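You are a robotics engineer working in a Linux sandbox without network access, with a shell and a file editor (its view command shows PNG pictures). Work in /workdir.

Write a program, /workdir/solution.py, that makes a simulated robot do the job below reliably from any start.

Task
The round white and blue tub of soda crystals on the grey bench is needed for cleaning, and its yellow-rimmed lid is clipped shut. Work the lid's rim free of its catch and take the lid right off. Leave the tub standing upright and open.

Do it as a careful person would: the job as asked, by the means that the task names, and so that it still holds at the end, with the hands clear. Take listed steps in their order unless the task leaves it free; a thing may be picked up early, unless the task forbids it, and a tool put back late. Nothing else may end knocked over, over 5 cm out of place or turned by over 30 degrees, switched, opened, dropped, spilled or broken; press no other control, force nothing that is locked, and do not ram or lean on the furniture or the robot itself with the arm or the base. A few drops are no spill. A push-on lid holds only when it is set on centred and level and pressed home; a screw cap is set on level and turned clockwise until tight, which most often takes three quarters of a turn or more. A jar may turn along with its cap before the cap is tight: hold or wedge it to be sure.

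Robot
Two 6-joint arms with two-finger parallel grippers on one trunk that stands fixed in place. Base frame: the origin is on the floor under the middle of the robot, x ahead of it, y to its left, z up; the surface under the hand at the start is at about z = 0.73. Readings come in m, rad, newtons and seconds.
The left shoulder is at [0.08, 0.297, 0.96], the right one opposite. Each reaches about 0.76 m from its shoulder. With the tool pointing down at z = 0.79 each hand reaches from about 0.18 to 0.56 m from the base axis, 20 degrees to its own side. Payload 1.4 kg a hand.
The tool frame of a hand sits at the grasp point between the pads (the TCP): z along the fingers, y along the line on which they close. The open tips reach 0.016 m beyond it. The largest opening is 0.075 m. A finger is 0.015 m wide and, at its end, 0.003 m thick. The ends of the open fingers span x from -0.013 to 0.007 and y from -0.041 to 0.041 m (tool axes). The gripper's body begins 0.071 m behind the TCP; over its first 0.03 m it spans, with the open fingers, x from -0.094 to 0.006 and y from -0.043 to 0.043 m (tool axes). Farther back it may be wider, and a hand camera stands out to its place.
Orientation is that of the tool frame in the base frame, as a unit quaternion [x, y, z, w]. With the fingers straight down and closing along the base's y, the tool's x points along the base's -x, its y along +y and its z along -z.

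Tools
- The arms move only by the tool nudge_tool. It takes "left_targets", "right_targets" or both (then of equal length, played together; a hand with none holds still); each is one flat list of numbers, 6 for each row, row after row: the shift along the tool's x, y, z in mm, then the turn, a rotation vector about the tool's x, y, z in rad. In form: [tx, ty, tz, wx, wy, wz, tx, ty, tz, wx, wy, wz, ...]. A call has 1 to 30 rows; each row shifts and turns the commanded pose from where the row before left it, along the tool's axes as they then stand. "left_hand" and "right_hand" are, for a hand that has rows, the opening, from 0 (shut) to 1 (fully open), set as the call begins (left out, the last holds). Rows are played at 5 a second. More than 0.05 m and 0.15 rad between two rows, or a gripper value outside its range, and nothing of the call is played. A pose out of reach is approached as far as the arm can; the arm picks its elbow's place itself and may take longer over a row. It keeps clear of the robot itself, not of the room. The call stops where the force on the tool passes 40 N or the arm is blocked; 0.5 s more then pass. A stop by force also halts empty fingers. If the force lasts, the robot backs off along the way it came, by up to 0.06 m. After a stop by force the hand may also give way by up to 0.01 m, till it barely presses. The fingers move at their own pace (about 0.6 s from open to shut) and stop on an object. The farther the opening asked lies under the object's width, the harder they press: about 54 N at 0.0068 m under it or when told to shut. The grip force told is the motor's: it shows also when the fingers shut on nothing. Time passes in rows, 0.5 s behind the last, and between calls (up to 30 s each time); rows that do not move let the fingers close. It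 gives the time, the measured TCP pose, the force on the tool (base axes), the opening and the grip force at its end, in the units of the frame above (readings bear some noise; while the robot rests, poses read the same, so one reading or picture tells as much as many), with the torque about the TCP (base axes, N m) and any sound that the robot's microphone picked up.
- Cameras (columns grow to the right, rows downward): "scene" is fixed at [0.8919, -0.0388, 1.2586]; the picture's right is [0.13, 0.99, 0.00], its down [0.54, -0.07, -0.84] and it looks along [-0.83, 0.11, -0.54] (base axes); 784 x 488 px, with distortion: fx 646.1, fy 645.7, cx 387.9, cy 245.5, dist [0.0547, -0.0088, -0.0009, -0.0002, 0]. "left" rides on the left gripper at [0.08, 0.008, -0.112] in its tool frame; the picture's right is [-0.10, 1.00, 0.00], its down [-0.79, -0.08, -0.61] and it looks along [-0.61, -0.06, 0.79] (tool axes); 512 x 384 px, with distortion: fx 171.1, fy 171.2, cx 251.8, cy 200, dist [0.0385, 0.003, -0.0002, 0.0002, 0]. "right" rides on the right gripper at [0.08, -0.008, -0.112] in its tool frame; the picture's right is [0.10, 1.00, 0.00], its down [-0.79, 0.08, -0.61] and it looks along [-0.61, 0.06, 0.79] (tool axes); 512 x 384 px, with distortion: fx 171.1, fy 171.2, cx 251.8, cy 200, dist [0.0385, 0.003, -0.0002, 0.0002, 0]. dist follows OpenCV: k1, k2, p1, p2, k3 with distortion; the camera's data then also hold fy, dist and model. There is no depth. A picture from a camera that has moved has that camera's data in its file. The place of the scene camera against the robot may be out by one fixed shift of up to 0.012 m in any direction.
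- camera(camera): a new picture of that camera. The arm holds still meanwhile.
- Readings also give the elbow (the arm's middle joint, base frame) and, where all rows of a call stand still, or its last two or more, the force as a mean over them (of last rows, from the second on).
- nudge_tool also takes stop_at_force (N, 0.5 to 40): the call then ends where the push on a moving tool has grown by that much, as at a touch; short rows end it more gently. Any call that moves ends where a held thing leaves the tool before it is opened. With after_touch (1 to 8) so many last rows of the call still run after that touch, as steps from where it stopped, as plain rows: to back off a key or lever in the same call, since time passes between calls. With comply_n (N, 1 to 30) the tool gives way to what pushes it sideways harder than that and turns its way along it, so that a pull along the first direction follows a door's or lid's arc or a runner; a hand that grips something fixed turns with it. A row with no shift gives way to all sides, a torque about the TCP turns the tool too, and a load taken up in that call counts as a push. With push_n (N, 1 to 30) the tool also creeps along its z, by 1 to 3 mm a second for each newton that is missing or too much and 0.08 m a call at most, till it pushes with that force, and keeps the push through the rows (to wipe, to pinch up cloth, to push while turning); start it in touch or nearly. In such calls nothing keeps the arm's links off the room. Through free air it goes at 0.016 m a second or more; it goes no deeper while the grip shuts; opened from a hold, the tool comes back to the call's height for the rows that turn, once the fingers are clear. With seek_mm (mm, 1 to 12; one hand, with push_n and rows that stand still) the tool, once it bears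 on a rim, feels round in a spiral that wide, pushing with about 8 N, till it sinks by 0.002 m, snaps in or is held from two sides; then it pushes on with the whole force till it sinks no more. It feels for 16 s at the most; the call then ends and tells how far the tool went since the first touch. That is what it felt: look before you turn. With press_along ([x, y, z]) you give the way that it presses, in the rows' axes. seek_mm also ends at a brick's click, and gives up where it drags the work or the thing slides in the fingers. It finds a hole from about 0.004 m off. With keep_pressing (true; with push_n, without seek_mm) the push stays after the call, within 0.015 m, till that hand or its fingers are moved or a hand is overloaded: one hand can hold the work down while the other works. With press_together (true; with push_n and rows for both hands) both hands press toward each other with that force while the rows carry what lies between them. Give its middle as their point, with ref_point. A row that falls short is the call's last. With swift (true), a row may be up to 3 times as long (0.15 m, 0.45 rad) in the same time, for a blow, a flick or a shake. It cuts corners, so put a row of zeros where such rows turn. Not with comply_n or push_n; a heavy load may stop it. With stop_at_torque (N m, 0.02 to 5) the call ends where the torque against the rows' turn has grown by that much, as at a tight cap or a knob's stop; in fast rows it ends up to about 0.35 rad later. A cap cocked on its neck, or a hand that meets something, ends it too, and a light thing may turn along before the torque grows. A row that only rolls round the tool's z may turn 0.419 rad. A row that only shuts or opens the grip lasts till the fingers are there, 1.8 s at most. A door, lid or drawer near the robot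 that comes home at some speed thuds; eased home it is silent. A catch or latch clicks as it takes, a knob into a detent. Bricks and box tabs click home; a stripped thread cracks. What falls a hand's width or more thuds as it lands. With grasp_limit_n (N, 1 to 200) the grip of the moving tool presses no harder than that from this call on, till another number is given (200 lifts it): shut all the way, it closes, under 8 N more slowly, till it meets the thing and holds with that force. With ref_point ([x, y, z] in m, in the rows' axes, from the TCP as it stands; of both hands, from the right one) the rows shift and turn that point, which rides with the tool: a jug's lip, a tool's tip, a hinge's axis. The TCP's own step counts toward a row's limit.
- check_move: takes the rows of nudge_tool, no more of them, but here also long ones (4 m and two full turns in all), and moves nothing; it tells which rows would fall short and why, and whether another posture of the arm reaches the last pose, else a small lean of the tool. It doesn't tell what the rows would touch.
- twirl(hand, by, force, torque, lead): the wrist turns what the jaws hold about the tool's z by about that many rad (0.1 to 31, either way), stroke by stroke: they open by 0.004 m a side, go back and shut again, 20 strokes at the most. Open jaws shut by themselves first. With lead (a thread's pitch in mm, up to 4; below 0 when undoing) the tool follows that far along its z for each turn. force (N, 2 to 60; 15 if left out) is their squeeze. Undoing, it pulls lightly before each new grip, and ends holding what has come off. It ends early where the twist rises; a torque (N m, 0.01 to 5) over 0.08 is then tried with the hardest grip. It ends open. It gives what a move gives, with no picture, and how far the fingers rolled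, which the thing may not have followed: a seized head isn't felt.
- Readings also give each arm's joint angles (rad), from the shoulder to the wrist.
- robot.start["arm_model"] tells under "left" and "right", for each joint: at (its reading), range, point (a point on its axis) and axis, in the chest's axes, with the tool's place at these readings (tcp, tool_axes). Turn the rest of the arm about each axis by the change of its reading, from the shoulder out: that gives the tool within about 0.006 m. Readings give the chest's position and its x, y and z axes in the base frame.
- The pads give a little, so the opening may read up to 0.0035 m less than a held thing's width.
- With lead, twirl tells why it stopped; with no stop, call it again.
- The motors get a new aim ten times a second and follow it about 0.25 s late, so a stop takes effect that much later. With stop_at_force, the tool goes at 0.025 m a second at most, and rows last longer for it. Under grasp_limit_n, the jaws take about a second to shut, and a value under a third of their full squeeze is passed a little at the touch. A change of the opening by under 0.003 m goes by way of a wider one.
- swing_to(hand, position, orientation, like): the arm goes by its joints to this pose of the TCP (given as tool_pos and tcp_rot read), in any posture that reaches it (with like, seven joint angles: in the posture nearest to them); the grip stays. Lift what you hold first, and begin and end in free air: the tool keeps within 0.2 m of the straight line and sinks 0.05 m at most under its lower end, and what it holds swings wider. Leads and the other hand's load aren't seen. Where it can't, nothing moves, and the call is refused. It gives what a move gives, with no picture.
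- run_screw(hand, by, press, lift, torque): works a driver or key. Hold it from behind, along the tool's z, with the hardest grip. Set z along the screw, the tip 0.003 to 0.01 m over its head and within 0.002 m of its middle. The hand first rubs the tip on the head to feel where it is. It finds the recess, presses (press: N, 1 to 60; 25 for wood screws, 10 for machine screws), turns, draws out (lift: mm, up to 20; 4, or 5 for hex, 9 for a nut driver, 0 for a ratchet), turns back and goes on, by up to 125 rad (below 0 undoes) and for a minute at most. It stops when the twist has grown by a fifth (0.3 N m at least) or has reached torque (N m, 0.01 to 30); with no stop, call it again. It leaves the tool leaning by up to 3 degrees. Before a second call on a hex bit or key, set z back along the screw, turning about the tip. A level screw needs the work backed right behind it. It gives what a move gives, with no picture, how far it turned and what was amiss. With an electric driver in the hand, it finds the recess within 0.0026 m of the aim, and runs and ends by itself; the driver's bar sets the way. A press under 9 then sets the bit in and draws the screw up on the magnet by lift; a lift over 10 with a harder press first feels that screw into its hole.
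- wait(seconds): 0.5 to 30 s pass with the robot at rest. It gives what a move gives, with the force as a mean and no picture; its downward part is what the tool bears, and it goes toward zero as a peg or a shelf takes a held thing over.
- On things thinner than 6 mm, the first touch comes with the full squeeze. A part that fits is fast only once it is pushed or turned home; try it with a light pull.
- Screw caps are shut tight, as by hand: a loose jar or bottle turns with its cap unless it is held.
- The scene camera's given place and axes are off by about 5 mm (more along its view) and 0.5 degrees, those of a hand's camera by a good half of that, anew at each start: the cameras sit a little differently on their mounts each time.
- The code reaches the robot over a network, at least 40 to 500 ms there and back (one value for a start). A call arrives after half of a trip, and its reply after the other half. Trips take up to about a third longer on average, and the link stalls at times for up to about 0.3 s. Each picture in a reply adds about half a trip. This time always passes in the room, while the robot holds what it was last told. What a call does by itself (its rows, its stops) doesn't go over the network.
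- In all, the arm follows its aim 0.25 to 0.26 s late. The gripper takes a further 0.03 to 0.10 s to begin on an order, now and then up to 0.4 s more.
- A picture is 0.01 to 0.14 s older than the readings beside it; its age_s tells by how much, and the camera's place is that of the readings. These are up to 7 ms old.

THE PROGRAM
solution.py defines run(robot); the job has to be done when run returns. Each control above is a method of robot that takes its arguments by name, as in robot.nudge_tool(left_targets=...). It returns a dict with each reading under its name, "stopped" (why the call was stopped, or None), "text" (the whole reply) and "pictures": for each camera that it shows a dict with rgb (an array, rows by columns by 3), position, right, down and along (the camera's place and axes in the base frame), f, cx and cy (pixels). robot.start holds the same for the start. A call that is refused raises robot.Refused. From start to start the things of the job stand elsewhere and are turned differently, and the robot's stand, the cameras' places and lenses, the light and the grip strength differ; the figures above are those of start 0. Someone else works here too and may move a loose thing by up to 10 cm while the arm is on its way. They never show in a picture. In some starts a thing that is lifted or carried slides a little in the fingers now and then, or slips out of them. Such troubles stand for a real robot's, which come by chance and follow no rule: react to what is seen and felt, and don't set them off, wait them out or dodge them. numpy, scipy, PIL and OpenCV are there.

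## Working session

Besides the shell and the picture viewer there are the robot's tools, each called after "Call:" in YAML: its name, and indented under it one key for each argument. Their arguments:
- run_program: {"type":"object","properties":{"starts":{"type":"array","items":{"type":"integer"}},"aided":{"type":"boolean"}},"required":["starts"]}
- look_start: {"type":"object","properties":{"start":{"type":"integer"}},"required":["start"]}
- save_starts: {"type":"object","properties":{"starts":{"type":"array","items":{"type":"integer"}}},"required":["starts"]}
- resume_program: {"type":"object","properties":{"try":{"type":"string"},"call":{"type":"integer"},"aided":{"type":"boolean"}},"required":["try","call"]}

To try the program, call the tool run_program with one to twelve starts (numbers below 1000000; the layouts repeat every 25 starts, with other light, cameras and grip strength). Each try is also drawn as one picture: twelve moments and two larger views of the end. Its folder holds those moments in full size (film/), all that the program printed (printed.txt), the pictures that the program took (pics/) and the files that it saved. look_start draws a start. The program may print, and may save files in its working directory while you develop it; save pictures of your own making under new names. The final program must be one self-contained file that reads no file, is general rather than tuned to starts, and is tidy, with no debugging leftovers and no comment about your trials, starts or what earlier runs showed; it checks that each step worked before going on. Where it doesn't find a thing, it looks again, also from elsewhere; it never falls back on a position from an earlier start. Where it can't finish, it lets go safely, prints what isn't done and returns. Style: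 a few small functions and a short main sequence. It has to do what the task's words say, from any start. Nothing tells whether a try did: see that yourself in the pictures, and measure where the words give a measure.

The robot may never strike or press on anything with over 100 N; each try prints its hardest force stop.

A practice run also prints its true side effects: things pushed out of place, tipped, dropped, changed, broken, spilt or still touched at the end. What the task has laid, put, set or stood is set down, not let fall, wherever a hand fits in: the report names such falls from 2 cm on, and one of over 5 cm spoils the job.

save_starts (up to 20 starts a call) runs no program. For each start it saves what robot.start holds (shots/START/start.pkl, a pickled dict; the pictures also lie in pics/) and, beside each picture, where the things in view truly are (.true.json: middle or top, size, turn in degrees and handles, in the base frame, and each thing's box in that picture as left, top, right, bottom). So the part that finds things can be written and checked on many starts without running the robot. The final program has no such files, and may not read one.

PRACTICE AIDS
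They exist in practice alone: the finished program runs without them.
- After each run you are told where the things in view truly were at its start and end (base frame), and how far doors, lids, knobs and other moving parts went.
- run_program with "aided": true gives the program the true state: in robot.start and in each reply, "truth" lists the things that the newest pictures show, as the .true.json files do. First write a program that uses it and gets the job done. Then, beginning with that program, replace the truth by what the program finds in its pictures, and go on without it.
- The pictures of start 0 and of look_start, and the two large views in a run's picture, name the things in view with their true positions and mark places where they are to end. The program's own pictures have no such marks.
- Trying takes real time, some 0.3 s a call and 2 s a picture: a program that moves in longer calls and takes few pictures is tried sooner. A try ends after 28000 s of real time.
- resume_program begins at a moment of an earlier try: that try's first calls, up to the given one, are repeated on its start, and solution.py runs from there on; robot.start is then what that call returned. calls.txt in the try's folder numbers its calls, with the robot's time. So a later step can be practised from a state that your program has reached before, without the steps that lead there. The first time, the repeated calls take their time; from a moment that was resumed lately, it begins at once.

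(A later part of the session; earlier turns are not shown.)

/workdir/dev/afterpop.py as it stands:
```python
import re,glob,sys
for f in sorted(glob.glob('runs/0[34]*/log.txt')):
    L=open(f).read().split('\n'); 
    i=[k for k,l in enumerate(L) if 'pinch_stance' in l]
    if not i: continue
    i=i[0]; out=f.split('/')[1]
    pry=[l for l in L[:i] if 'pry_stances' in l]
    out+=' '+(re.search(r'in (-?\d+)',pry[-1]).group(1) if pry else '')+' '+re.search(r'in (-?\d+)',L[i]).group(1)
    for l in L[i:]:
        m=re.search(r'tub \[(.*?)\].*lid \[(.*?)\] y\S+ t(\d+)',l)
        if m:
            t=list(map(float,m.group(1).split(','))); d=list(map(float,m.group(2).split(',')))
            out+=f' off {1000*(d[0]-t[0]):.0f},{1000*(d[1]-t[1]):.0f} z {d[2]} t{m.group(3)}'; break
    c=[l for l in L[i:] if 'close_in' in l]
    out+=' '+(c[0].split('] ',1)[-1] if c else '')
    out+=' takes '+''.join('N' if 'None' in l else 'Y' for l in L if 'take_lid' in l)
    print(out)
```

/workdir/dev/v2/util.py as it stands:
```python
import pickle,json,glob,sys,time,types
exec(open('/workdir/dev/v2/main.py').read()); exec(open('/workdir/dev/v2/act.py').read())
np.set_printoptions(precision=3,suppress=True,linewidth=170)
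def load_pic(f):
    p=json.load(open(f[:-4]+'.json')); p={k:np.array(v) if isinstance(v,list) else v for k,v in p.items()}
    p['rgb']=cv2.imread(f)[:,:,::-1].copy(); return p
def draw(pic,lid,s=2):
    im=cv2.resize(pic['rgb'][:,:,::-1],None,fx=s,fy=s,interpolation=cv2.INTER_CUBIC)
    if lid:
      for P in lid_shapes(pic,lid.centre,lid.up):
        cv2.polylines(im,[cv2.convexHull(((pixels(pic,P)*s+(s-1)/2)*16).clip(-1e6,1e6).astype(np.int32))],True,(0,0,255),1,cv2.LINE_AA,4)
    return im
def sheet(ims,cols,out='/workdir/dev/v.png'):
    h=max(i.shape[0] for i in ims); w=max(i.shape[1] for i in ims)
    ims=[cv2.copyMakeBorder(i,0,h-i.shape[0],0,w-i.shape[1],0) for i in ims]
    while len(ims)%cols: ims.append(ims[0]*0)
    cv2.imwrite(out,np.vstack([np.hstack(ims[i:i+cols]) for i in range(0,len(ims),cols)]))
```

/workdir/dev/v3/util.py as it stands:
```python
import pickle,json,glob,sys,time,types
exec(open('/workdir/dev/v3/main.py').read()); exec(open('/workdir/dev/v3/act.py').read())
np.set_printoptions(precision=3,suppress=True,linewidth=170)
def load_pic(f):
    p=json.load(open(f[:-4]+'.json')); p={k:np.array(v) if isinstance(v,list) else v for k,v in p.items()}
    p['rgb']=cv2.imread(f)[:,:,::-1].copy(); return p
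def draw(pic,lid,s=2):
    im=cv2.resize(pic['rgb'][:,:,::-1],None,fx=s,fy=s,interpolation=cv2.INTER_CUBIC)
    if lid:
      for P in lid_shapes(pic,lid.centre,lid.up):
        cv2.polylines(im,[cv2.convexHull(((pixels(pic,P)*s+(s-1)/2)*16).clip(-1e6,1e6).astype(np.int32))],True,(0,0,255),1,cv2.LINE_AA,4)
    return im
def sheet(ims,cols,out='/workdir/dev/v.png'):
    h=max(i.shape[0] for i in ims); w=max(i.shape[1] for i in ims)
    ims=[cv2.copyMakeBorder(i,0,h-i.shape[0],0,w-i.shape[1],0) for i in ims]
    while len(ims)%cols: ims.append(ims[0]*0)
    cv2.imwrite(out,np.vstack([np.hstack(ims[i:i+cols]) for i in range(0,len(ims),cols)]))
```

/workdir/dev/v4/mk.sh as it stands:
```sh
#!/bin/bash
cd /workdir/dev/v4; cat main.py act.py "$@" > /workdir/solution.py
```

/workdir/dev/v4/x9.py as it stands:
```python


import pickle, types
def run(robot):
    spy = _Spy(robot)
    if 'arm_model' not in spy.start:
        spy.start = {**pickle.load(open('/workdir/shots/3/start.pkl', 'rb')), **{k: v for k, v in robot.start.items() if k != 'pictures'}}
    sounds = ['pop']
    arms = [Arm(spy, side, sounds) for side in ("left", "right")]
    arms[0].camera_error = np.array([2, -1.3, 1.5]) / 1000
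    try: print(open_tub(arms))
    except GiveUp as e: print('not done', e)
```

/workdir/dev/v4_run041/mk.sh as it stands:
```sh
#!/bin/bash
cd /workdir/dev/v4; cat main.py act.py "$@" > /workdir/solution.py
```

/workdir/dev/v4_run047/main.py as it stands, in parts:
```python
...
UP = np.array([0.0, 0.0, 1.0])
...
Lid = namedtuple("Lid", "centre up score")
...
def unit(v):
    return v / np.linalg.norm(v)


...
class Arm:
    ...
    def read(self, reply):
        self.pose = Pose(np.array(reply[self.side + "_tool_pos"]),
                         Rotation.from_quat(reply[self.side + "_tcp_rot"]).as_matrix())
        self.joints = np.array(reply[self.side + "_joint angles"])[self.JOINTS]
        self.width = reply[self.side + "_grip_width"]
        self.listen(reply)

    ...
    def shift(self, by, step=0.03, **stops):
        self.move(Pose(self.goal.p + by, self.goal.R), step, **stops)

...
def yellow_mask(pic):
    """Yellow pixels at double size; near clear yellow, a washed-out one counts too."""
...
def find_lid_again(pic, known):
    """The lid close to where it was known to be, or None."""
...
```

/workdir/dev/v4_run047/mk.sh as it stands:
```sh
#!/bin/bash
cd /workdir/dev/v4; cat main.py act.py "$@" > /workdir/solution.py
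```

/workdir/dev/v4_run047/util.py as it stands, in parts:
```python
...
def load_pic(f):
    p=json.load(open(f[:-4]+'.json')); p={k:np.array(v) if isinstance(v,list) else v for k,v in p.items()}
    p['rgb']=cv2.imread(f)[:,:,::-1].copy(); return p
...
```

View /tmp/m.png

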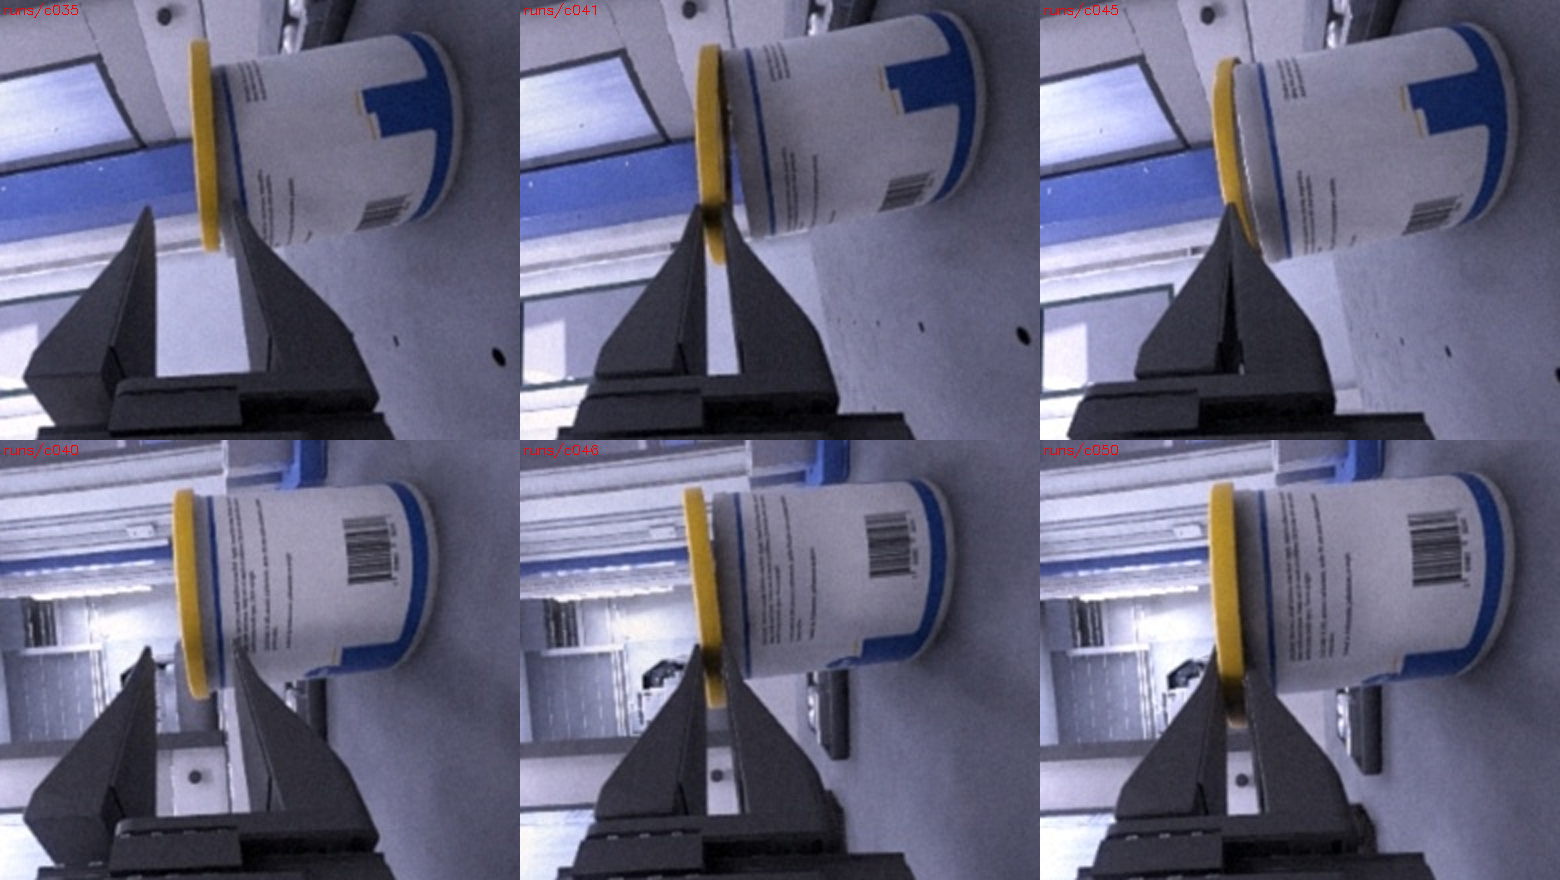

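```bash
cd /workdir/dev/v4; python3 - <<'E'
s=open('x9.py').read()
s=s.replace("    try: print","    for a in arms:\n        a.shift(0.03 * UP, 0.005, stop_at_force=0.5)\n    try: print")
open('x9.py','w').write(s)
E
./mk.sh log.py x9.py
```

```text
(no output)
```

Call:
resume_program:
  try: "047_start603"
  call: 29
  aided: true

```text
start 603: the program ran to its end; ended at 128 s after 65 calls; force stops 0; side effects: none; picture: runs/050_start603/film.png
truly, at the start (base frame, m): soda crystals tub middle [0.578, -0.129, 0.784], turned 122.0 degrees; light switch middle [0.335, -0.412, 0.782], turned to 60.0 degrees (shut 0.0, open 60.0); lid middle [0.578, -0.129, 0.836], turned 122.0 degrees; main switch middle [0.385, -0.467, 0.795], turned to 90.0 degrees (shut 0.0, open 90.0); vice switch middle [0.285, -0.462, 0.782], turned to 0.0 degrees (shut 0.0, open 60.0); aluminium blank middle [0.514, -0.377, 0.771], turned -135.0 degrees; aluminium blank middle [0.575, -0.316, 0.771], turned -135.0 degrees; program switch middle [0.232, -0.515, 0.782], turned to 0.0 degrees (shut 0.0, open 60.0); blank rack middle [0.562, -0.364, 0.741], turned -135.0 degrees; aluminium blank middle [0.61, -0.352, 0.771], turned -135.0 degrees; table button middle [0.182, -0.567, 0.775], slid to -0.0 (shut 0.0, open 0.004)
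truly, at the end (base frame, m): soda crystals tub middle [0.582, -0.134, 0.784], turned 122.0 degrees; light switch middle [0.335, -0.412, 0.782], turned to 60.0 degrees (shut 0.0, open 60.0); vice switch middle [0.285, -0.462, 0.782], turned to 0.0 degrees (shut 0.0, open 60.0); main switch middle [0.385, -0.467, 0.795], turned to 90.0 degrees (shut 0.0, open 90.0); program switch middle [0.232, -0.515, 0.782], turned to 0.0 degrees (shut 0.0, open 60.0); lid middle [0.463, -0.007, 0.735], turned 84.0 degrees; table button middle [0.182, -0.567, 0.775], slid to -0.0 (shut 0.0, open 0.004); aluminium blank middle [0.514, -0.377, 0.771], turned -135.0 degrees; reset button middle [0.15, -0.598, 0.775], slid to -0.0 (shut 0.0, open 0.004); aluminium blank middle [0.575, -0.316, 0.771], turned -135.0 degrees; blank rack middle [0.562, -0.364, 0.741], turned -135.0 degrees; stop button middle [0.118, -0.63, 0.775], slid to -0.0 (shut 0.0, open 0.004); aluminium blank middle [0.61, -0.352, 0.771], turned -135.0 degrees; emergency stop middle [0.14, -0.708, 0.807], slid to 0.0 (shut 0.0, open 0.008); start button middle [0.087, -0.662, 0.775], slid to -0.0 (shut 0.0, open 0.004)
truly, parts that move: light switch turns from 0 (shut) to 60 (open) degrees: 60 at the start, 60 to 60 on the way, 60 at the end; main switch turns from 0 (shut) to 90 (open) degrees: 90 at the start, 90 to 90 on the way, 90 at the end; vice switch turns from 0 (shut) to 60 (open) degrees: 0 at the start, 0 to 0 on the way, 0 at the end; program switch turns from 0 (shut) to 60 (open) degrees: 0 at the start, 0 to 0 on the way, 0 at the end; table button slides from 0 (shut) to 4 (open) mm: -0 at the start, -0 to -0 on the way, -0 at the end; reset button slides from 0 (shut) to 4 (open) mm: -0 at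 the start, -0 to -0 on the way, -0 at the end; stop button slides from 0 (shut) to 4 (open) mm: -0 at the start, -0 to -0 on the way, -0 at the end; emergency stop slides from 0 (shut) to 8 (open) mm: 0 at the start, 0 to 0 on the way, 0 at the end
True
```

```bash
cd /workdir; cat > dev/short.sh <<'E'
#!/bin/bash
grep -v "check every" $1/log.txt | sed -e 's/ F \[[^]]*\]//' -e 's/ q \[[^]]*\]//' -e 's/camera left/cl/' | grep -v "find_lid\|locate\|pry_st\|unclip\|choose" | cut -c1-120
E
chmod +x dev/short.sh; dev/short.sh runs/050_start603 | head -2; dev/short.sh runs/050_start603 | grep "geo\|cl tub\|take_lid\|pinch\| w 0.00[1-9]" | uniq -f 2 | head -60
```

```text
1 t=43.4 l 7 rows [560.8 -29.7 921.8] w 0.022 0.0 stopped in row 2 (left hand): the force on the tool changed by as much
2 t=44.3 r 6 rows [ 309.8 -405.3 1006.5] w 0.0 38.4 stopped in row 2 (right hand): the force on the tool changed by as m
7 cl tub [0.578, -0.129, 0.784] y123 t0 lid [0.577, -0.133, 0.84] y122 t5
  pinch_stance -> St(in -59 sl -11 p 0 c 0 -1)
11 cl tub [0.578, -0.129, 0.784] y123 t0 lid [0.577, -0.133, 0.84] y122 t5
  geo gap 31.3 below -2.0 slant 5 lead -0.00 pitch -0.1 az -65 score 0.97
15 cl tub [0.578, -0.129, 0.784] y123 t0 lid [0.577, -0.133, 0.84] y122 t5
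  geo gap 11.7 below 0.2 slant 10 lead -0.00 pitch 0.1 az -60 score 0.97
  take_lid -> None
22 cl tub [0.581, -0.133, 0.784] y121 t0 lid [0.58, -0.159, 0.84] y114 t8
  pinch_stance -> St(in 5 sl -11 p 0 c 0 -1)
33 cl tub [0.581, -0.133, 0.784] y121 t0 lid [0.58, -0.159, 0.84] y114 t8
  geo gap 29.5 below 1.3 slant 7 lead -0.00 pitch -0.1 az 0 score 0.96
37 cl tub [0.581, -0.133, 0.784] y121 t0 lid [0.58, -0.159, 0.84] y114 t8
  geo gap 11.5 below -2.1 slant 11 lead -0.02 pitch 1.0 az 5 score 0.95
39 cl tub [0.581, -0.133, 0.784] y121 t0 lid [0.58, -0.159, 0.84] y114 t8
  geo gap 8.6 below 0.3 slant 10 lead -0.01 pitch 0.7 az 4 score 0.96
41 t=95.1 l 3 rows [ 514.9 -160.7  838.5] w 0.0084 52.0
42 t=96.9 l 6 rows [ 517.3 -158.2  856.4] w 0.0084 52.0
43 t=98.7 l 6 rows [ 490.6 -156.1  854.5] w 0.0084 52.2
44 t=100.5 l 6 rows [ 493.2 -156.   843.8] w 0.0084 51.7
45 cl tub [0.582, -0.134, 0.784] y122 t0 lid [0.561, -0.153, 0.846] y116 t9
  geo gap 0.2 below 1.7 slant 14 lead -0.01 pitch 0.5 az 8 score 0.79
48 t=105.5 l 3 rows [ 513.1 -158.2  840.8] w 0.0084 51.8
49 cl tub [0.582, -0.134, 0.784] y122 t0 lid [0.567, -0.155, 0.843] y117 t9
  geo gap -13.9 below 1.6 slant 18 lead -0.02 pitch 0.7 az 11 score 0.74
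50 t=108.8 l 11 rows [ 512.3 -157.7  919.6] w 0.0084 52.2
  take_lid -> Lid([ 580.2 -162.9  841.4] [-0.031 -0.179] 0.96)
51 t=111.4 l 10 rows [425.1  15.1 922.2] w 0.0084 51.9
52 t=113.4 l 7 rows [425.8  11.3 800.1] w 0.0084 51.8
53 t=115.0 l 5 rows [426.3  13.7 772.7] w 0.0084 51.9
54 cl tub [0.582, -0.134, 0.784] y122 t0 lid [0.466, -0.009, 0.757] y84 t22
56 cl tub [0.582, -0.134, 0.784] y122 t0 lid [0.463, -0.008, 0.751] y84 t17
58 cl tub [0.582, -0.134, 0.784] y122 t0 lid [0.465, -0.008, 0.747] y83 t12
60 cl tub [0.582, -0.134, 0.784] y122 t0 lid [0.463, -0.007, 0.735] y84 t0
```

```bash
cd /workdir/dev/v4; ./mk.sh log.py
```

```text
(no output)
```

Call:
run_program:
  starts: [603,116,628,622,620,611]
  aided: true

```text
start 603: the program ran to its end; ended at 92 s after 66 calls; force stops 0; side effects: none; picture: runs/051_start603/film.png
truly, at the start (base frame, m): soda crystals tub middle [0.578, -0.129, 0.784], turned 122.0 degrees; light switch middle [0.335, -0.412, 0.782], turned to 60.0 degrees (shut 0.0, open 60.0); lid middle [0.578, -0.129, 0.836], turned 122.0 degrees; main switch middle [0.385, -0.467, 0.795], turned to 90.0 degrees (shut 0.0, open 90.0); vice switch middle [0.285, -0.462, 0.782], turned to 0.0 degrees (shut 0.0, open 60.0); aluminium blank middle [0.514, -0.377, 0.771], turned -135.0 degrees; aluminium blank middle [0.575, -0.316, 0.771], turned -135.0 degrees; program switch middle [0.232, -0.515, 0.782], turned to 0.0 degrees (shut 0.0, open 60.0); blank rack middle [0.562, -0.364, 0.741], turned -135.0 degrees; aluminium blank middle [0.61, -0.352, 0.771], turned -135.0 degrees; table button middle [0.182, -0.567, 0.775], slid to -0.0 (shut 0.0, open 0.004)
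truly, at the end (base frame, m): soda crystals tub middle [0.58, -0.132, 0.784], turned 121.0 degrees; light switch middle [0.335, -0.412, 0.782], turned to 60.0 degrees (shut 0.0, open 60.0); vice switch middle [0.285, -0.462, 0.782], turned to 0.0 degrees (shut 0.0, open 60.0); main switch middle [0.385, -0.467, 0.795], turned to 90.0 degrees (shut 0.0, open 90.0); program switch middle [0.232, -0.515, 0.782], turned to 0.0 degrees (shut 0.0, open 60.0); lid middle [0.458, 0.003, 0.735], turned 157.0 degrees; table button middle [0.182, -0.567, 0.775], slid to -0.0 (shut 0.0, open 0.004); aluminium blank middle [0.514, -0.377, 0.771], turned -135.0 degrees; reset button middle [0.15, -0.598, 0.775], slid to -0.0 (shut 0.0, open 0.004); aluminium blank middle [0.575, -0.316, 0.771], turned -135.0 degrees; stop button middle [0.118, -0.63, 0.775], slid to -0.0 (shut 0.0, open 0.004); blank rack middle [0.562, -0.364, 0.741], turned -135.0 degrees; aluminium blank middle [0.61, -0.352, 0.771], turned -135.0 degrees; emergency stop middle [0.14, -0.708, 0.807], slid to 0.0 (shut 0.0, open 0.008); start button middle [0.087, -0.662, 0.775], slid to -0.0 (shut 0.0, open 0.004)
truly, parts that move: light switch turns from 0 (shut) to 60 (open) degrees: 60 at the start, 60 to 60 on the way, 60 at the end; main switch turns from 0 (shut) to 90 (open) degrees: 90 at the start, 90 to 90 on the way, 90 at the end; vice switch turns from 0 (shut) to 60 (open) degrees: 0 at the start, 0 to 0 on the way, 0 at the end; program switch turns from 0 (shut) to 60 (open) degrees: 0 at the start, 0 to 0 on the way, 0 at the end; table button slides from 0 (shut) to 4 (open) mm: -0 at the start, -0 to -0 on the way, -0 at the end; reset button slides from 0 (shut) to 4 (open) mm: -0 at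 the start, -0 to -0 on the way, -0 at the end; stop button slides from 0 (shut) to 4 (open) mm: -0 at the start, -0 to -0 on the way, -0 at the end; emergency stop slides from 0 (shut) to 8 (open) mm: 0 at the start, 0 to 0 on the way, 0 at the end
The tub stands open; its lid lies on the bench.

start 116: the program ran to its end; ended at 119 s after 66 calls; force stops 0; side effects: none; picture: runs/051_start116/film.png
truly, at the start (base frame, m): soda crystals tub middle [0.496, 0.03, 0.784], turned -169.0 degrees; aluminium blank middle [0.495, -0.297, 0.771], turned -135.0 degrees; light switch middle [0.37, -0.448, 0.782], turned to 60.0 degrees (shut 0.0, open 60.0); lid middle [0.496, 0.03, 0.836], turned -169.0 degrees; aluminium blank middle [0.555, -0.237, 0.771], turned -135.0 degrees; blank rack middle [0.542, -0.285, 0.741], turned -135.0 degrees; main switch middle [0.42, -0.502, 0.795], turned to 90.0 degrees (shut 0.0, open 90.0); aluminium blank middle [0.59, -0.273, 0.771], turned -135.0 degrees; vice switch middle [0.32, -0.497, 0.782], turned to 0.0 degrees (shut 0.0, open 60.0); milled heart middle [0.711, -0.117, 0.743], turned -138.0 degrees; parts tray middle [0.712, -0.115, 0.739], turned -134.0 degrees
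truly, at the end (base frame, m): soda crystals tub middle [0.497, 0.025, 0.784], turned -170.0 degrees; light switch middle [0.37, -0.448, 0.782], turned to 60.0 degrees (shut 0.0, open 60.0); vice switch middle [0.32, -0.497, 0.782], turned to 0.0 degrees (shut 0.0, open 60.0); main switch middle [0.42, -0.502, 0.795], turned to 90.0 degrees (shut 0.0, open 90.0); program switch middle [0.267, -0.55, 0.782], turned to 0.0 degrees (shut 0.0, open 60.0); lid middle [0.425, -0.159, 0.735], turned -139.0 degrees; table button middle [0.217, -0.602, 0.775], slid to -0.0 (shut 0.0, open 0.004); aluminium blank middle [0.495, -0.297, 0.771], turned -135.0 degrees; reset button middle [0.186, -0.634, 0.775], slid to -0.0 (shut 0.0, open 0.004); stop button middle [0.154, -0.666, 0.775], slid to -0.0 (shut 0.0, open 0.004); blank rack middle [0.542, -0.285, 0.741], turned -135.0 degrees; aluminium blank middle [0.555, -0.237, 0.771], turned -135.0 degrees; aluminium blank middle [0.59, -0.273, 0.771], turned -135.0 degrees; emergency stop middle [0.175, -0.744, 0.807], slid to 0.0 (shut 0.0, open 0.008); start button middle [0.122, -0.697, 0.775], slid to -0.0 (shut 0.0, open 0.004)
truly, parts that move: light switch turns from 0 (shut) to 60 (open) degrees: 60 at the start, 60 to 60 on the way, 60 at the end; main switch turns from 0 (shut) to 90 (open) degrees: 90 at the start, 90 to 90 on the way, 90 at the end; vice switch turns from 0 (shut) to 60 (open) degrees: 0 at the start, 0 to 0 on the way, 0 at the end; program switch turns from 0 (shut) to 60 (open) degrees: 0 at the start, 0 to 0 on the way, 0 at the end; table button slides from 0 (shut) to 4 (open) mm: -0 at the start, -0 to -0 on the way, -0 at the end; reset button slides from 0 (shut) to 4 (open) mm: -0 at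 the start, -0 to -0 on the way, -0 at the end; stop button slides from 0 (shut) to 4 (open) mm: -0 at the start, -0 to -0 on the way, -0 at the end; emergency stop slides from 0 (shut) to 8 (open) mm: 0 at the start, 0 to 0 on the way, 0 at the end
The tub stands open; its lid lies on the bench.

start 628: the program ran to its end; ended at 95 s after 66 calls; force stops 0; side effects: none; picture: runs/051_start628/film.png
truly, at the start (base frame, m): soda crystals tub middle [0.578, -0.129, 0.784], turned 122.0 degrees; light switch middle [0.335, -0.412, 0.782], turned to 60.0 degrees (shut 0.0, open 60.0); main switch middle [0.385, -0.467, 0.795], turned to 90.0 degrees (shut 0.0, open 90.0); vice switch middle [0.285, -0.462, 0.782], turned to 0.0 degrees (shut 0.0, open 60.0); aluminium blank middle [0.514, -0.377, 0.771], turned -135.0 degrees; aluminium blank middle [0.575, -0.316, 0.771], turned -135.0 degrees; lid middle [0.578, -0.129, 0.836], turned 122.0 degrees; blank rack middle [0.562, -0.364, 0.741], turned -135.0 degrees; program switch middle [0.232, -0.515, 0.782], turned to 0.0 degrees (shut 0.0, open 60.0); aluminium blank middle [0.61, -0.352, 0.771], turned -135.0 degrees; table button middle [0.182, -0.567, 0.775], slid to -0.0 (shut 0.0, open 0.004); milled heart middle [0.731, -0.196, 0.743], turned -138.0 degrees; parts tray middle [0.732, -0.194, 0.739], turned -134.0 degrees
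truly, at the end (base frame, m): soda crystals tub middle [0.58, -0.135, 0.784], turned 120.0 degrees; light switch middle [0.335, -0.412, 0.782], turned to 60.0 degrees (shut 0.0, open 60.0); vice switch middle [0.285, -0.462, 0.782], turned to 0.0 degrees (shut 0.0, open 60.0); main switch middle [0.385, -0.467, 0.795], turned to 90.0 degrees (shut 0.0, open 90.0); program switch middle [0.232, -0.515, 0.782], turned to 0.0 degrees (shut 0.0, open 60.0); table button middle [0.182, -0.567, 0.775], slid to -0.0 (shut 0.0, open 0.004); lid middle [0.415, -0.196, 0.735], turned 136.0 degrees; aluminium blank middle [0.514, -0.377, 0.771], turned -135.0 degrees; reset button middle [0.15, -0.598, 0.775], slid to -0.0 (shut 0.0, open 0.004); aluminium blank middle [0.575, -0.316, 0.771], turned -135.0 degrees; stop button middle [0.118, -0.63, 0.775], slid to -0.0 (shut 0.0, open 0.004); blank rack middle [0.562, -0.364, 0.741], turned -135.0 degrees; aluminium blank middle [0.61, -0.352, 0.771], turned -135.0 degrees; emergency stop middle [0.14, -0.708, 0.807], slid to 0.0 (shut 0.0, open 0.008); start button middle [0.087, -0.662, 0.775], slid to -0.0 (shut 0.0, open 0.004)
truly, parts that move: light switch turns from 0 (shut) to 60 (open) degrees: 60 at the start, 60 to 60 on the way, 60 at the end; main switch turns from 0 (shut) to 90 (open) degrees: 90 at the start, 90 to 90 on the way, 90 at the end; vice switch turns from 0 (shut) to 60 (open) degrees: 0 at the start, 0 to 0 on the way, 0 at the end; program switch turns from 0 (shut) to 60 (open) degrees: 0 at the start, 0 to 0 on the way, 0 at the end; table button slides from 0 (shut) to 4 (open) mm: -0 at the start, -0 to -0 on the way, -0 at the end; emergency stop slides from 0 (shut) to 8 (open) mm: 0 at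 the start, 0 to 0 on the way, 0 at the end; reset button slides from 0 (shut) to 4 (open) mm: -0 at the start, -0 to -0 on the way, -0 at the end; stop button slides from 0 (shut) to 4 (open) mm: -0 at the start, -0 to -0 on the way, -0 at the end
The tub stands open; its lid lies on the bench.

start 622: the program ran to its end; ended at 151 s after 152 calls; force stops 0; side effects: none; picture: runs/051_start622/film.png
truly, at the start (base frame, m): soda crystals tub middle [0.404, 0.008, 0.784], turned -58.0 degrees; lid middle [0.404, 0.008, 0.836], turned -58.0 degrees; aluminium blank middle [0.574, -0.168, 0.771], turned -90.0 degrees; aluminium blank middle [0.574, -0.253, 0.771], turned -90.0 degrees; aluminium blank middle [0.624, -0.168, 0.771], turned -90.0 degrees; blank rack middle [0.599, -0.21, 0.741], turned -90.0 degrees; light switch middle [0.478, -0.405, 0.782], turned to 60.0 degrees (shut 0.0, open 60.0); main switch middle [0.552, -0.408, 0.795], turned to 90.0 degrees (shut 0.0, open 90.0); milled heart middle [0.6, 0.028, 0.743], turned -93.0 degrees; parts tray middle [0.599, 0.03, 0.739], turned -89.0 degrees; vice switch middle [0.478, -0.475, 0.782], turned to 0.0 degrees (shut 0.0, open 60.0); milled heart middle [0.6, 0.094, 0.743], turned -86.0 degrees; chip brush middle [0.579, 0.3, 0.738], turned -86.0 degrees; program switch middle [0.478, -0.55, 0.782], turned to 0.0 degrees (shut 0.0, open 60.0)
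truly, at the end (base frame, m): soda crystals tub middle [0.404, 0.001, 0.784], turned -60.0 degrees; light switch middle [0.478, -0.405, 0.782], turned to 60.0 degrees (shut 0.0, open 60.0); vice switch middle [0.478, -0.475, 0.782], turned to 0.0 degrees (shut 0.0, open 60.0); lid middle [0.353, -0.261, 0.735], turned -40.0 degrees; program switch middle [0.478, -0.55, 0.782], turned to 0.0 degrees (shut 0.0, open 60.0); main switch middle [0.552, -0.408, 0.795], turned to 90.0 degrees (shut 0.0, open 90.0); table button middle [0.479, -0.622, 0.775], slid to -0.0 (shut 0.0, open 0.004); aluminium blank middle [0.574, -0.168, 0.771], turned -90.0 degrees; reset button middle [0.479, -0.667, 0.775], slid to -0.0 (shut 0.0, open 0.004); aluminium blank middle [0.574, -0.253, 0.771], turned -90.0 degrees; stop button middle [0.479, -0.712, 0.775], slid to -0.0 (shut 0.0, open 0.004); aluminium blank middle [0.624, -0.168, 0.771], turned -90.0 degrees; blank rack middle [0.599, -0.21, 0.741], turned -90.0 degrees; milled heart middle [0.6, 0.028, 0.743], turned -93.0 degrees; parts tray middle [0.599, 0.03, 0.739], turned -89.0 degrees
truly, parts that move: light switch turns from 0 (shut) to 60 (open) degrees: 60 at the start, 60 to 60 on the way, 60 at the end; main switch turns from 0 (shut) to 90 (open) degrees: 90 at the start, 90 to 90 on the way, 90 at the end; vice switch turns from 0 (shut) to 60 (open) degrees: 0 at the start, 0 to 0 on the way, 0 at the end; program switch turns from 0 (shut) to 60 (open) degrees: 0 at the start, 0 to 0 on the way, 0 at the end; table button slides from 0 (shut) to 4 (open) mm: -0 at the start, -0 to -0 on the way, -0 at the end; reset button slides from 0 (shut) to 4 (open) mm: -0 at the start, -0 to -0 on the way, -0 at the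 end; stop button slides from 0 (shut) to 4 (open) mm: -0 at the start, -0 to -0 on the way, -0 at the end
The tub stands open; its lid lies on the bench.

start 620: the program ran to its end; ended at 106 s after 66 calls; force stops 0; side effects: none; picture: runs/051_start620/film.png
truly, at the start (base frame, m): soda crystals tub middle [0.692, 0.061, 0.784], turned 116.0 degrees; light switch middle [0.441, -0.377, 0.782], turned to 60.0 degrees (shut 0.0, open 60.0); vice switch middle [0.391, -0.427, 0.782], turned to 0.0 degrees (shut 0.0, open 60.0); program switch middle [0.338, -0.48, 0.782], turned to 0.0 degrees (shut 0.0, open 60.0)
truly, at the end (base frame, m): soda crystals tub middle [0.695, 0.056, 0.784], turned 118.0 degrees; program switch middle [0.338, -0.48, 0.782], turned to 0.0 degrees (shut 0.0, open 60.0); vice switch middle [0.391, -0.427, 0.782], turned to 0.0 degrees (shut 0.0, open 60.0); light switch middle [0.441, -0.377, 0.782], turned to 60.0 degrees (shut 0.0, open 60.0); table button middle [0.288, -0.531, 0.775], slid to -0.0 (shut 0.0, open 0.004); main switch middle [0.491, -0.431, 0.795], turned to 90.0 degrees (shut 0.0, open 90.0); reset button middle [0.256, -0.563, 0.775], slid to -0.0 (shut 0.0, open 0.004); lid middle [0.524, -0.019, 0.735], turned 134.0 degrees; stop button middle [0.224, -0.595, 0.775], slid to -0.0 (shut 0.0, open 0.004); start button middle [0.193, -0.627, 0.775], slid to -0.0 (shut 0.0, open 0.004); emergency stop middle [0.246, -0.673, 0.807], slid to 0.0 (shut 0.0, open 0.008); aluminium blank middle [0.618, -0.339, 0.771], turned -135.0 degrees
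truly, parts that move: light switch turns from 0 (shut) to 60 (open) degrees: 60 at the start, 60 to 60 on the way, 60 at the end; vice switch turns from 0 (shut) to 60 (open) degrees: 0 at the start, 0 to 0 on the way, 0 at the end; program switch turns from 0 (shut) to 60 (open) degrees: 0 at the start, 0 to 0 on the way, 0 at the end; table button slides from 0 (shut) to 4 (open) mm: -0 at the start, -0 to -0 on the way, -0 at the end; main switch turns from 0 (shut) to 90 (open) degrees: 90 at the start, 90 to 90 on the way, 90 at the end; reset button slides from 0 (shut) to 4 (open) mm: -0 at the start, -0 to -0 on the way, -0 at the end; stop button slides from 0 (shut) to 4 (open) mm: -0 at the start, -0 to -0 on the way, -0 at the end; emergency stop slides from 0 (shut) to 8 (open) mm: 0 at the start, 0 to 0 on the way, 0 at the end
The tub stands open; its lid lies on the bench.

start 611: the program ran to its end; ended at 96 s after 66 calls; force stops 0; side effects: none; picture: runs/051_start611/film.png
truly, at the start (base frame, m): soda crystals tub middle [0.556, -0.004, 0.784], turned -76.0 degrees; aluminium blank middle [0.451, -0.314, 0.771], turned -135.0 degrees; aluminium blank middle [0.512, -0.253, 0.771], turned -135.0 degrees; blank rack middle [0.499, -0.301, 0.741], turned -135.0 degrees; aluminium blank middle [0.547, -0.289, 0.771], turned -135.0 degrees; light switch middle [0.405, -0.483, 0.782], turned to 60.0 degrees (shut 0.0, open 60.0); main switch middle [0.455, -0.537, 0.795], turned to 90.0 degrees (shut 0.0, open 90.0); vice switch middle [0.356, -0.533, 0.782], turned to 0.0 degrees (shut 0.0, open 60.0); lid middle [0.556, -0.004, 0.836], turned -76.0 degrees; program switch middle [0.303, -0.586, 0.782], turned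 to 0.0 degrees (shut 0.0, open 60.0); milled heart middle [0.668, -0.134, 0.743], turned -138.0 degrees; parts tray middle [0.669, -0.132, 0.739], turned -134.0 degrees; milled heart middle [0.715, -0.087, 0.743], turned -131.0 degrees
truly, at the end (base frame, m): soda crystals tub middle [0.556, -0.005, 0.784], turned -76.0 degrees; light switch middle [0.405, -0.483, 0.782], turned to 60.0 degrees (shut 0.0, open 60.0); vice switch middle [0.356, -0.533, 0.782], turned to 0.0 degrees (shut 0.0, open 60.0); aluminium blank middle [0.451, -0.314, 0.771], turned -135.0 degrees; program switch middle [0.303, -0.586, 0.782], turned to 0.0 degrees (shut 0.0, open 60.0); main switch middle [0.455, -0.537, 0.795], turned to 90.0 degrees (shut 0.0, open 90.0); lid middle [0.447, -0.145, 0.735], turned -62.0 degrees; table button middle [0.253, -0.637, 0.775], slid to -0.0 (shut 0.0, open 0.004); blank rack middle [0.499, -0.301, 0.741], turned -135.0 degrees; aluminium blank middle [0.512, -0.253, 0.771], turned -135.0 degrees; aluminium blank middle [0.547, -0.289, 0.771], turned -135.0 degrees; reset button middle [0.221, -0.669, 0.775], slid to -0.0 (shut 0.0, open 0.004); stop button middle [0.189, -0.701, 0.775], slid to -0.0 (shut 0.0, open 0.004); milled heart middle [0.668, -0.134, 0.743], turned -138.0 degrees; start button middle [0.157, -0.733, 0.775], slid to -0.0 (shut 0.0, open 0.004); parts tray middle [0.669, -0.132, 0.739], turned -134.0 degrees
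truly, parts that move: light switch turns from 0 (shut) to 60 (open) degrees: 60 at the start, 60 to 60 on the way, 60 at the end; main switch turns from 0 (shut) to 90 (open) degrees: 90 at the start, 90 to 90 on the way, 90 at the end; vice switch turns from 0 (shut) to 60 (open) degrees: 0 at the start, 0 to 0 on the way, 0 at the end; program switch turns from 0 (shut) to 60 (open) degrees: 0 at the start, 0 to 0 on the way, 0 at the end; table button slides from 0 (shut) to 4 (open) mm: -0 at the start, -0 to -0 on the way, -0 at the end; reset button slides from 0 (shut) to 4 (open) mm: -0 at the start, -0 to -0 on the way, -0 at the end; stop button slides from 0 (shut) to 4 (open) mm: -0 at the start, -0 to -0 on the way, -0 at the end; start button slides from 0 (shut) to 4 (open) mm: -0 at the start, -0 to -0 on the way, -0 at the end
The tub stands open; its lid lies on the bench.
```

```bash
cd /workdir; for r in runs/051_*; do echo $r; dev/short.sh $r | grep -B3 -A1 "heard" | cut -c1-100; grep -h "moved" $r/log.txt | awk '{printf $2" "}'; echo; done; python3 dev/afterpop.py | head -0; sed -i 's/0\[34\]/0[3-9]/' dev/afterpop.py; python3 dev/afterpop.py | grep ^051
```

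```text
runs/051_start116
  geo gap -4.3 below 20.6 slant 25 lead -0.43 pitch 29.6 az 90 score 0.68
22 cl tub [0.496, 0.03, 0.784] y-169 t0 lid [0.496, 0.03, 0.836] y-169 t0
  geo gap -1.8 below 12.3 slant -23 lead 0.05 pitch 3.1 az -95 score 0.97
23 t=41.0 l 3 rows [482.7  94.7 829.1] w 0.0081 0.9 heard: pop
24 cl tub [0.496, 0.03, 0.784] y-170 t0 lid [0.496, 0.03, 0.837] y-170 t0
3.9 0.6 9.8 3.8 10.7 1.2 
runs/051_start603
  geo gap -4.8 below 19.6 slant 24 lead -0.43 pitch 29.9 az 99 score 0.68
22 cl tub [0.578, -0.129, 0.784] y122 t0 lid [0.578, -0.129, 0.836] y122 t0
  geo gap -2.1 below 11.8 slant -20 lead 0.08 pitch 0.4 az -81 score 0.99
23 t=31.0 l 3 rows [565.8 -69.4 822.3] w 0.008 0.0 heard: pop
24 cl tub [0.578, -0.129, 0.784] y122 t0 lid [0.578, -0.129, 0.837] y121 t0
4.4 0.8 2.9 0.8 4.9 3.0 
runs/051_start611
  geo gap -2.4 below 21.2 slant 26 lead -0.43 pitch 30.1 az 101 score 0.72
22 cl tub [0.555, -0.004, 0.784] y-76 t0 lid [0.555, -0.004, 0.836] y-76 t0
  geo gap -3.3 below 13.3 slant -20 lead 0.07 pitch 1.3 az -82 score 0.98
23 t=32.9 l 3 rows [531.6  55.5 831.5] w 0.0081 0.1 heard: pop
24 cl tub [0.555, -0.004, 0.784] y-75 t0 lid [0.555, -0.004, 0.837] y-76 t0
3.5 0.3 7.0 1.8 7.6 1.8 
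runs/051_start620
  geo gap -4.0 below 23.0 slant 64 lead -0.10 pitch 22.9 az 104 score 0.72
22 cl tub [0.691, 0.06, 0.784] y117 t0 lid [0.691, 0.06, 0.836] y117 t0
  geo gap -1.7 below 13.0 slant -30 lead 0.10 pitch 3.2 az -81 score 0.98
23 t=37.9 l 3 rows [700.4 123.4 801.5] w 0.008 0.0 heard: pop
24 cl tub [0.692, 0.059, 0.784] y118 t0 lid [0.692, 0.059, 0.837] y117 t0
10.3 2.8 8.4 3.5 9.9 2.0 
runs/051_start622
22 cl tub [0.404, 0.008, 0.784] y-58 t0 lid [0.404, 0.008, 0.836] y-58 t0
  geo gap 0.5 below 12.2 slant -24 lead 0.11 pitch 3.4 az -104 score 0.78
23 t=39.4 l 3 rows [420.4  78.9 821. ] w 0.0081 0.1
24 t=40.8 l 3 rows [419.7  79.1 821. ] w 0.0099 0.1 heard: pop
25 cl tub [0.403, 0.008, 0.784] y-59 t0 lid [0.403, 0.008, 0.837] y-59 t0
5.0 2.7 3.4 1.1 8.8 12.9 8.1 7.5 
runs/051_start628
  geo gap -1.1 below 20.9 slant 27 lead -0.42 pitch 29.9 az 92 score 0.70
22 cl tub [0.577, -0.129, 0.784] y122 t0 lid [0.577, -0.129, 0.836] y122 t0
  geo gap -0.7 below 12.9 slant -25 lead 0.12 pitch -0.7 az -96 score 0.98
23 t=32.8 l 3 rows [583.2 -69.6 824. ] w 0.0078 0.0 heard: pop
24 cl tub [0.577, -0.129, 0.784] y122 t0 lid [0.577, -0.129, 0.838] y122 t0
4.4 1.1 4.2 1.3 4.9 2.4 
051_start116 -95 -73 off 0,0 z 0.837 t0 [-0.108  0.008] 0.98) takes Y
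051_start603 -85 -60 off 0,0 z 0.837 t0 [-0.045  0.003] 0.98) takes Y
051_start611 -85 -53 off 0,0 z 0.837 t0 [-0.095  0.015] 0.97) takes Y
051_start620 -85 -40 off 0,0 z 0.837 t0 [ 0.077 -0.006] 0.96) takes Y
051_start622 -105 -70 off 0,0 z 0.837 t0 [0.077 0.027] 0.97) takes Y
051_start628 -95 -60 off 0,0 z 0.837 t0 [-0.055  0.017] 0.97) takes YException ignored on flushing sys.stdout:
BrokenPipeError: [Errno 32] Broken pipe
```

```bash
cd /workdir; grep -c check runs/051_start622/log.txt; dev/short.sh runs/051_start622 | awk '/pinch_st/{f=1} f' | head -34; ls runs/051_start622/c1*.jpg
```

```text
77
  pinch_stance -> St(in -70 sl -11 p 4 c 0 -1)
117 t=96.0 l 15 rows [417.1 129.4 902.2] w 0.0341 0.1
118 cl tub [0.403, 0.008, 0.784] y-59 t0 lid [0.403, 0.008, 0.837] y-59 t0
119 t=98.2 l 4 rows [377.4 107.  842. ] w 0.0341 0.0
120 cl tub [0.403, 0.008, 0.784] y-59 t0 lid [0.403, 0.008, 0.837] y-59 t0
  geo gap 23.7 below -2.7 slant 7 lead -0.06 pitch 3.7 az -74 score 0.78
  moved 8.8
121 t=101.0 l 3 rows [378.3  91.9 838.9] w 0.0341 0.0
122 cl tub [0.403, 0.008, 0.784] y-59 t0 lid [0.403, 0.008, 0.837] y-59 t0
  geo gap 20.5 below -0.1 slant 14 lead -0.08 pitch 4.5 az -67 score 0.97
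  moved 12.9
123 t=103.7 l 3 rows [388.1  83.  838.3] w 0.0341 0.0
124 cl tub [0.403, 0.008, 0.784] y-59 t0 lid [0.403, 0.008, 0.837] y-59 t0
  geo gap 2.1 below 1.0 slant 5 lead -0.06 pitch 3.3 az -76 score 0.71
  moved 8.1
125 t=106.6 l 3 rows [380.7  87.3 840.7] w 0.0341 0.1
126 cl tub [0.403, 0.008, 0.784] y-59 t0 lid [0.403, 0.008, 0.837] y-59 t0
  geo gap 13.2 below -1.1 slant 16 lead -0.09 pitch 5.0 az -65 score 0.97
  moved 7.5
  close_in -> Lid([404.4   9.3 838.5] [0.077 0.027] 0.97)
127 t=109.9 l 6 rows [391.9  73.6 840.2] w 0.0341 0.0
128 t=111.4 l 3 rows [391.6  73.1 837.9] w 0.0084 53.8
129 t=113.7 l 7 rows [392.7  72.1 865.7] w 0.0084 54.0
130 t=115.7 l 6 rows [388.1  96.4 864.9] w 0.0084 54.1
131 t=117.7 l 6 rows [387.8  96.3 845. ] w 0.0084 54.3
132 cl tub [0.404, 0.001, 0.784] y-60 t0 lid [0.4, 0.019, 0.843] y-60 t1
  geo gap 1.3 below 0.3 slant 4 lead -0.07 pitch 3.9 az -77 score 0.73
133 t=120.2 l 3 rows [387.7  96.  843.4] w 0.0332 0.1
134 t=122.1 l 5 rows [391.4  76.8 839.5] w 0.0332 0.0
135 t=123.7 l 3 rows [392.2  76.2 844.4] w 0.0087 53.8
136 cl tub [0.404, 0.001, 0.784] y-60 t0 lid [0.4, 0.019, 0.843] y-61 t2
  geo gap -11.8 below 0.9 slant 8 lead -0.02 pitch 1.0 az -73 score 0.63
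137 t=127.6 l 11 rows [392.5  76.5 921. ] w 0.0087 54.1
  take_lid -> Lid([404.4   9.3 838.5] [0.077 0.027] 0.97)
runs/051_start622/c118.jpg
runs/051_start622/c120.jpg
runs/051_start622/c122.jpg
runs/051_start622/c124.jpg
runs/051_start622/c126.jpg
runs/051_start622/c132.jpg
runs/051_start622/c136.jpg
runs/051_start622/c141.jpg
runs/051_start622/c143.jpg
runs/051_start622/c145.jpg
runs/051_start622/c147.jpg
runs/051_start622/c150.jpg
runs/051_start622/c152.jpg
```

```bash
cd /workdir/dev/v4; cat util.py; cat > t9.py <<'E'
exec(open('util.py').read())
fs=sorted(glob.glob('../../runs/051_start622/pics/*left.png')); print([f[-12:] for f in fs])
P=[load_pic(f) for f in fs]; known=Lid(np.array([.4044,.0093,.8385]),unit(np.array([.077,.027,1])),1); ims=[]
for p in P[-13:-8][1:]:
    l=find_lid_again(p,known); print(l)
    im=cv2.resize(p['rgb'],None,fx=2,fy=2); m=yellow_mask(p); im2=im.copy(); im2[m>0]=(255,0,255)
    ims.append(np.vstack([im[120:480,400:700],im2[120:480,400:700]]))
cv2.imwrite('/tmp/m.png',np.hstack(ims)[:,:,::-1])
E
python3 t9.py
```

```text
import pickle,json,glob,sys,time,types
exec(open('/workdir/dev/v4/main.py').read()); exec(open('/workdir/dev/v4/act.py').read())
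np.set_printoptions(precision=3,suppress=True,linewidth=170)
def load_pic(f):
    p=json.load(open(f[:-4]+'.json')); p={k:np.array(v) if isinstance(v,list) else v for k,v in p.items()}
    p['rgb']=cv2.imread(f)[:,:,::-1].copy(); return p
def draw(pic,lid,s=2):
    im=cv2.resize(pic['rgb'][:,:,::-1],None,fx=s,fy=s,interpolation=cv2.INTER_CUBIC)
    if lid:
      for P in lid_shapes(pic,lid.centre,lid.up):
        cv2.polylines(im,[cv2.convexHull(((pixels(pic,P)*s+(s-1)/2)*16).clip(-1e6,1e6).astype(np.int32))],True,(0,0,255),1,cv2.LINE_AA,4)
    return im
def sheet(ims,cols,out='/workdir/dev/v.png'):
    h=max(i.shape[0] for i in ims); w=max(i.shape[1] for i in ims)
    ims=[cv2.copyMakeBorder(i,0,h-i.shape[0],0,w-i.shape[1],0) for i in ims]
    while len(ims)%cols: ims.append(ims[0]*0)
    cv2.imwrite(out,np.vstack([np.hstack(ims[i:i+cols]) for i in range(0,len(ims),cols)]))
['000_left.png', '013_left.png', '015_left.png', '018_left.png', '020_left.png', '026_left.png', '030_left.png', '041_left.png', '045_left.png', '094_left.png', '099_left.png', '133_left.png', '135_left.png', '137_left.png', '140_left.png', '142_left.png', '150_left.png', '155_left.png', '162_left.png', '164_left.png', '166_left.png', '168_left.png', '172_left.png', '174_left.png']
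Lid(centre=array([0.395, 0.016, 0.841]), up=array([0.082, 0.018, 0.996]), score=np.float64(0.7732443711680148))
Lid(centre=array([0.404, 0.008, 0.84 ]), up=array([0.08 , 0.02 , 0.997]), score=np.float64(0.9755874971480721))
Lid(centre=array([0.398, 0.013, 0.84 ]), up=array([0.08 , 0.006, 0.997]), score=np.float64(0.6930573630501841))
Lid(centre=array([0.405, 0.01 , 0.841]), up=array([0.073, 0.029, 0.997]), score=np.float64(0.9717948717948718))
```

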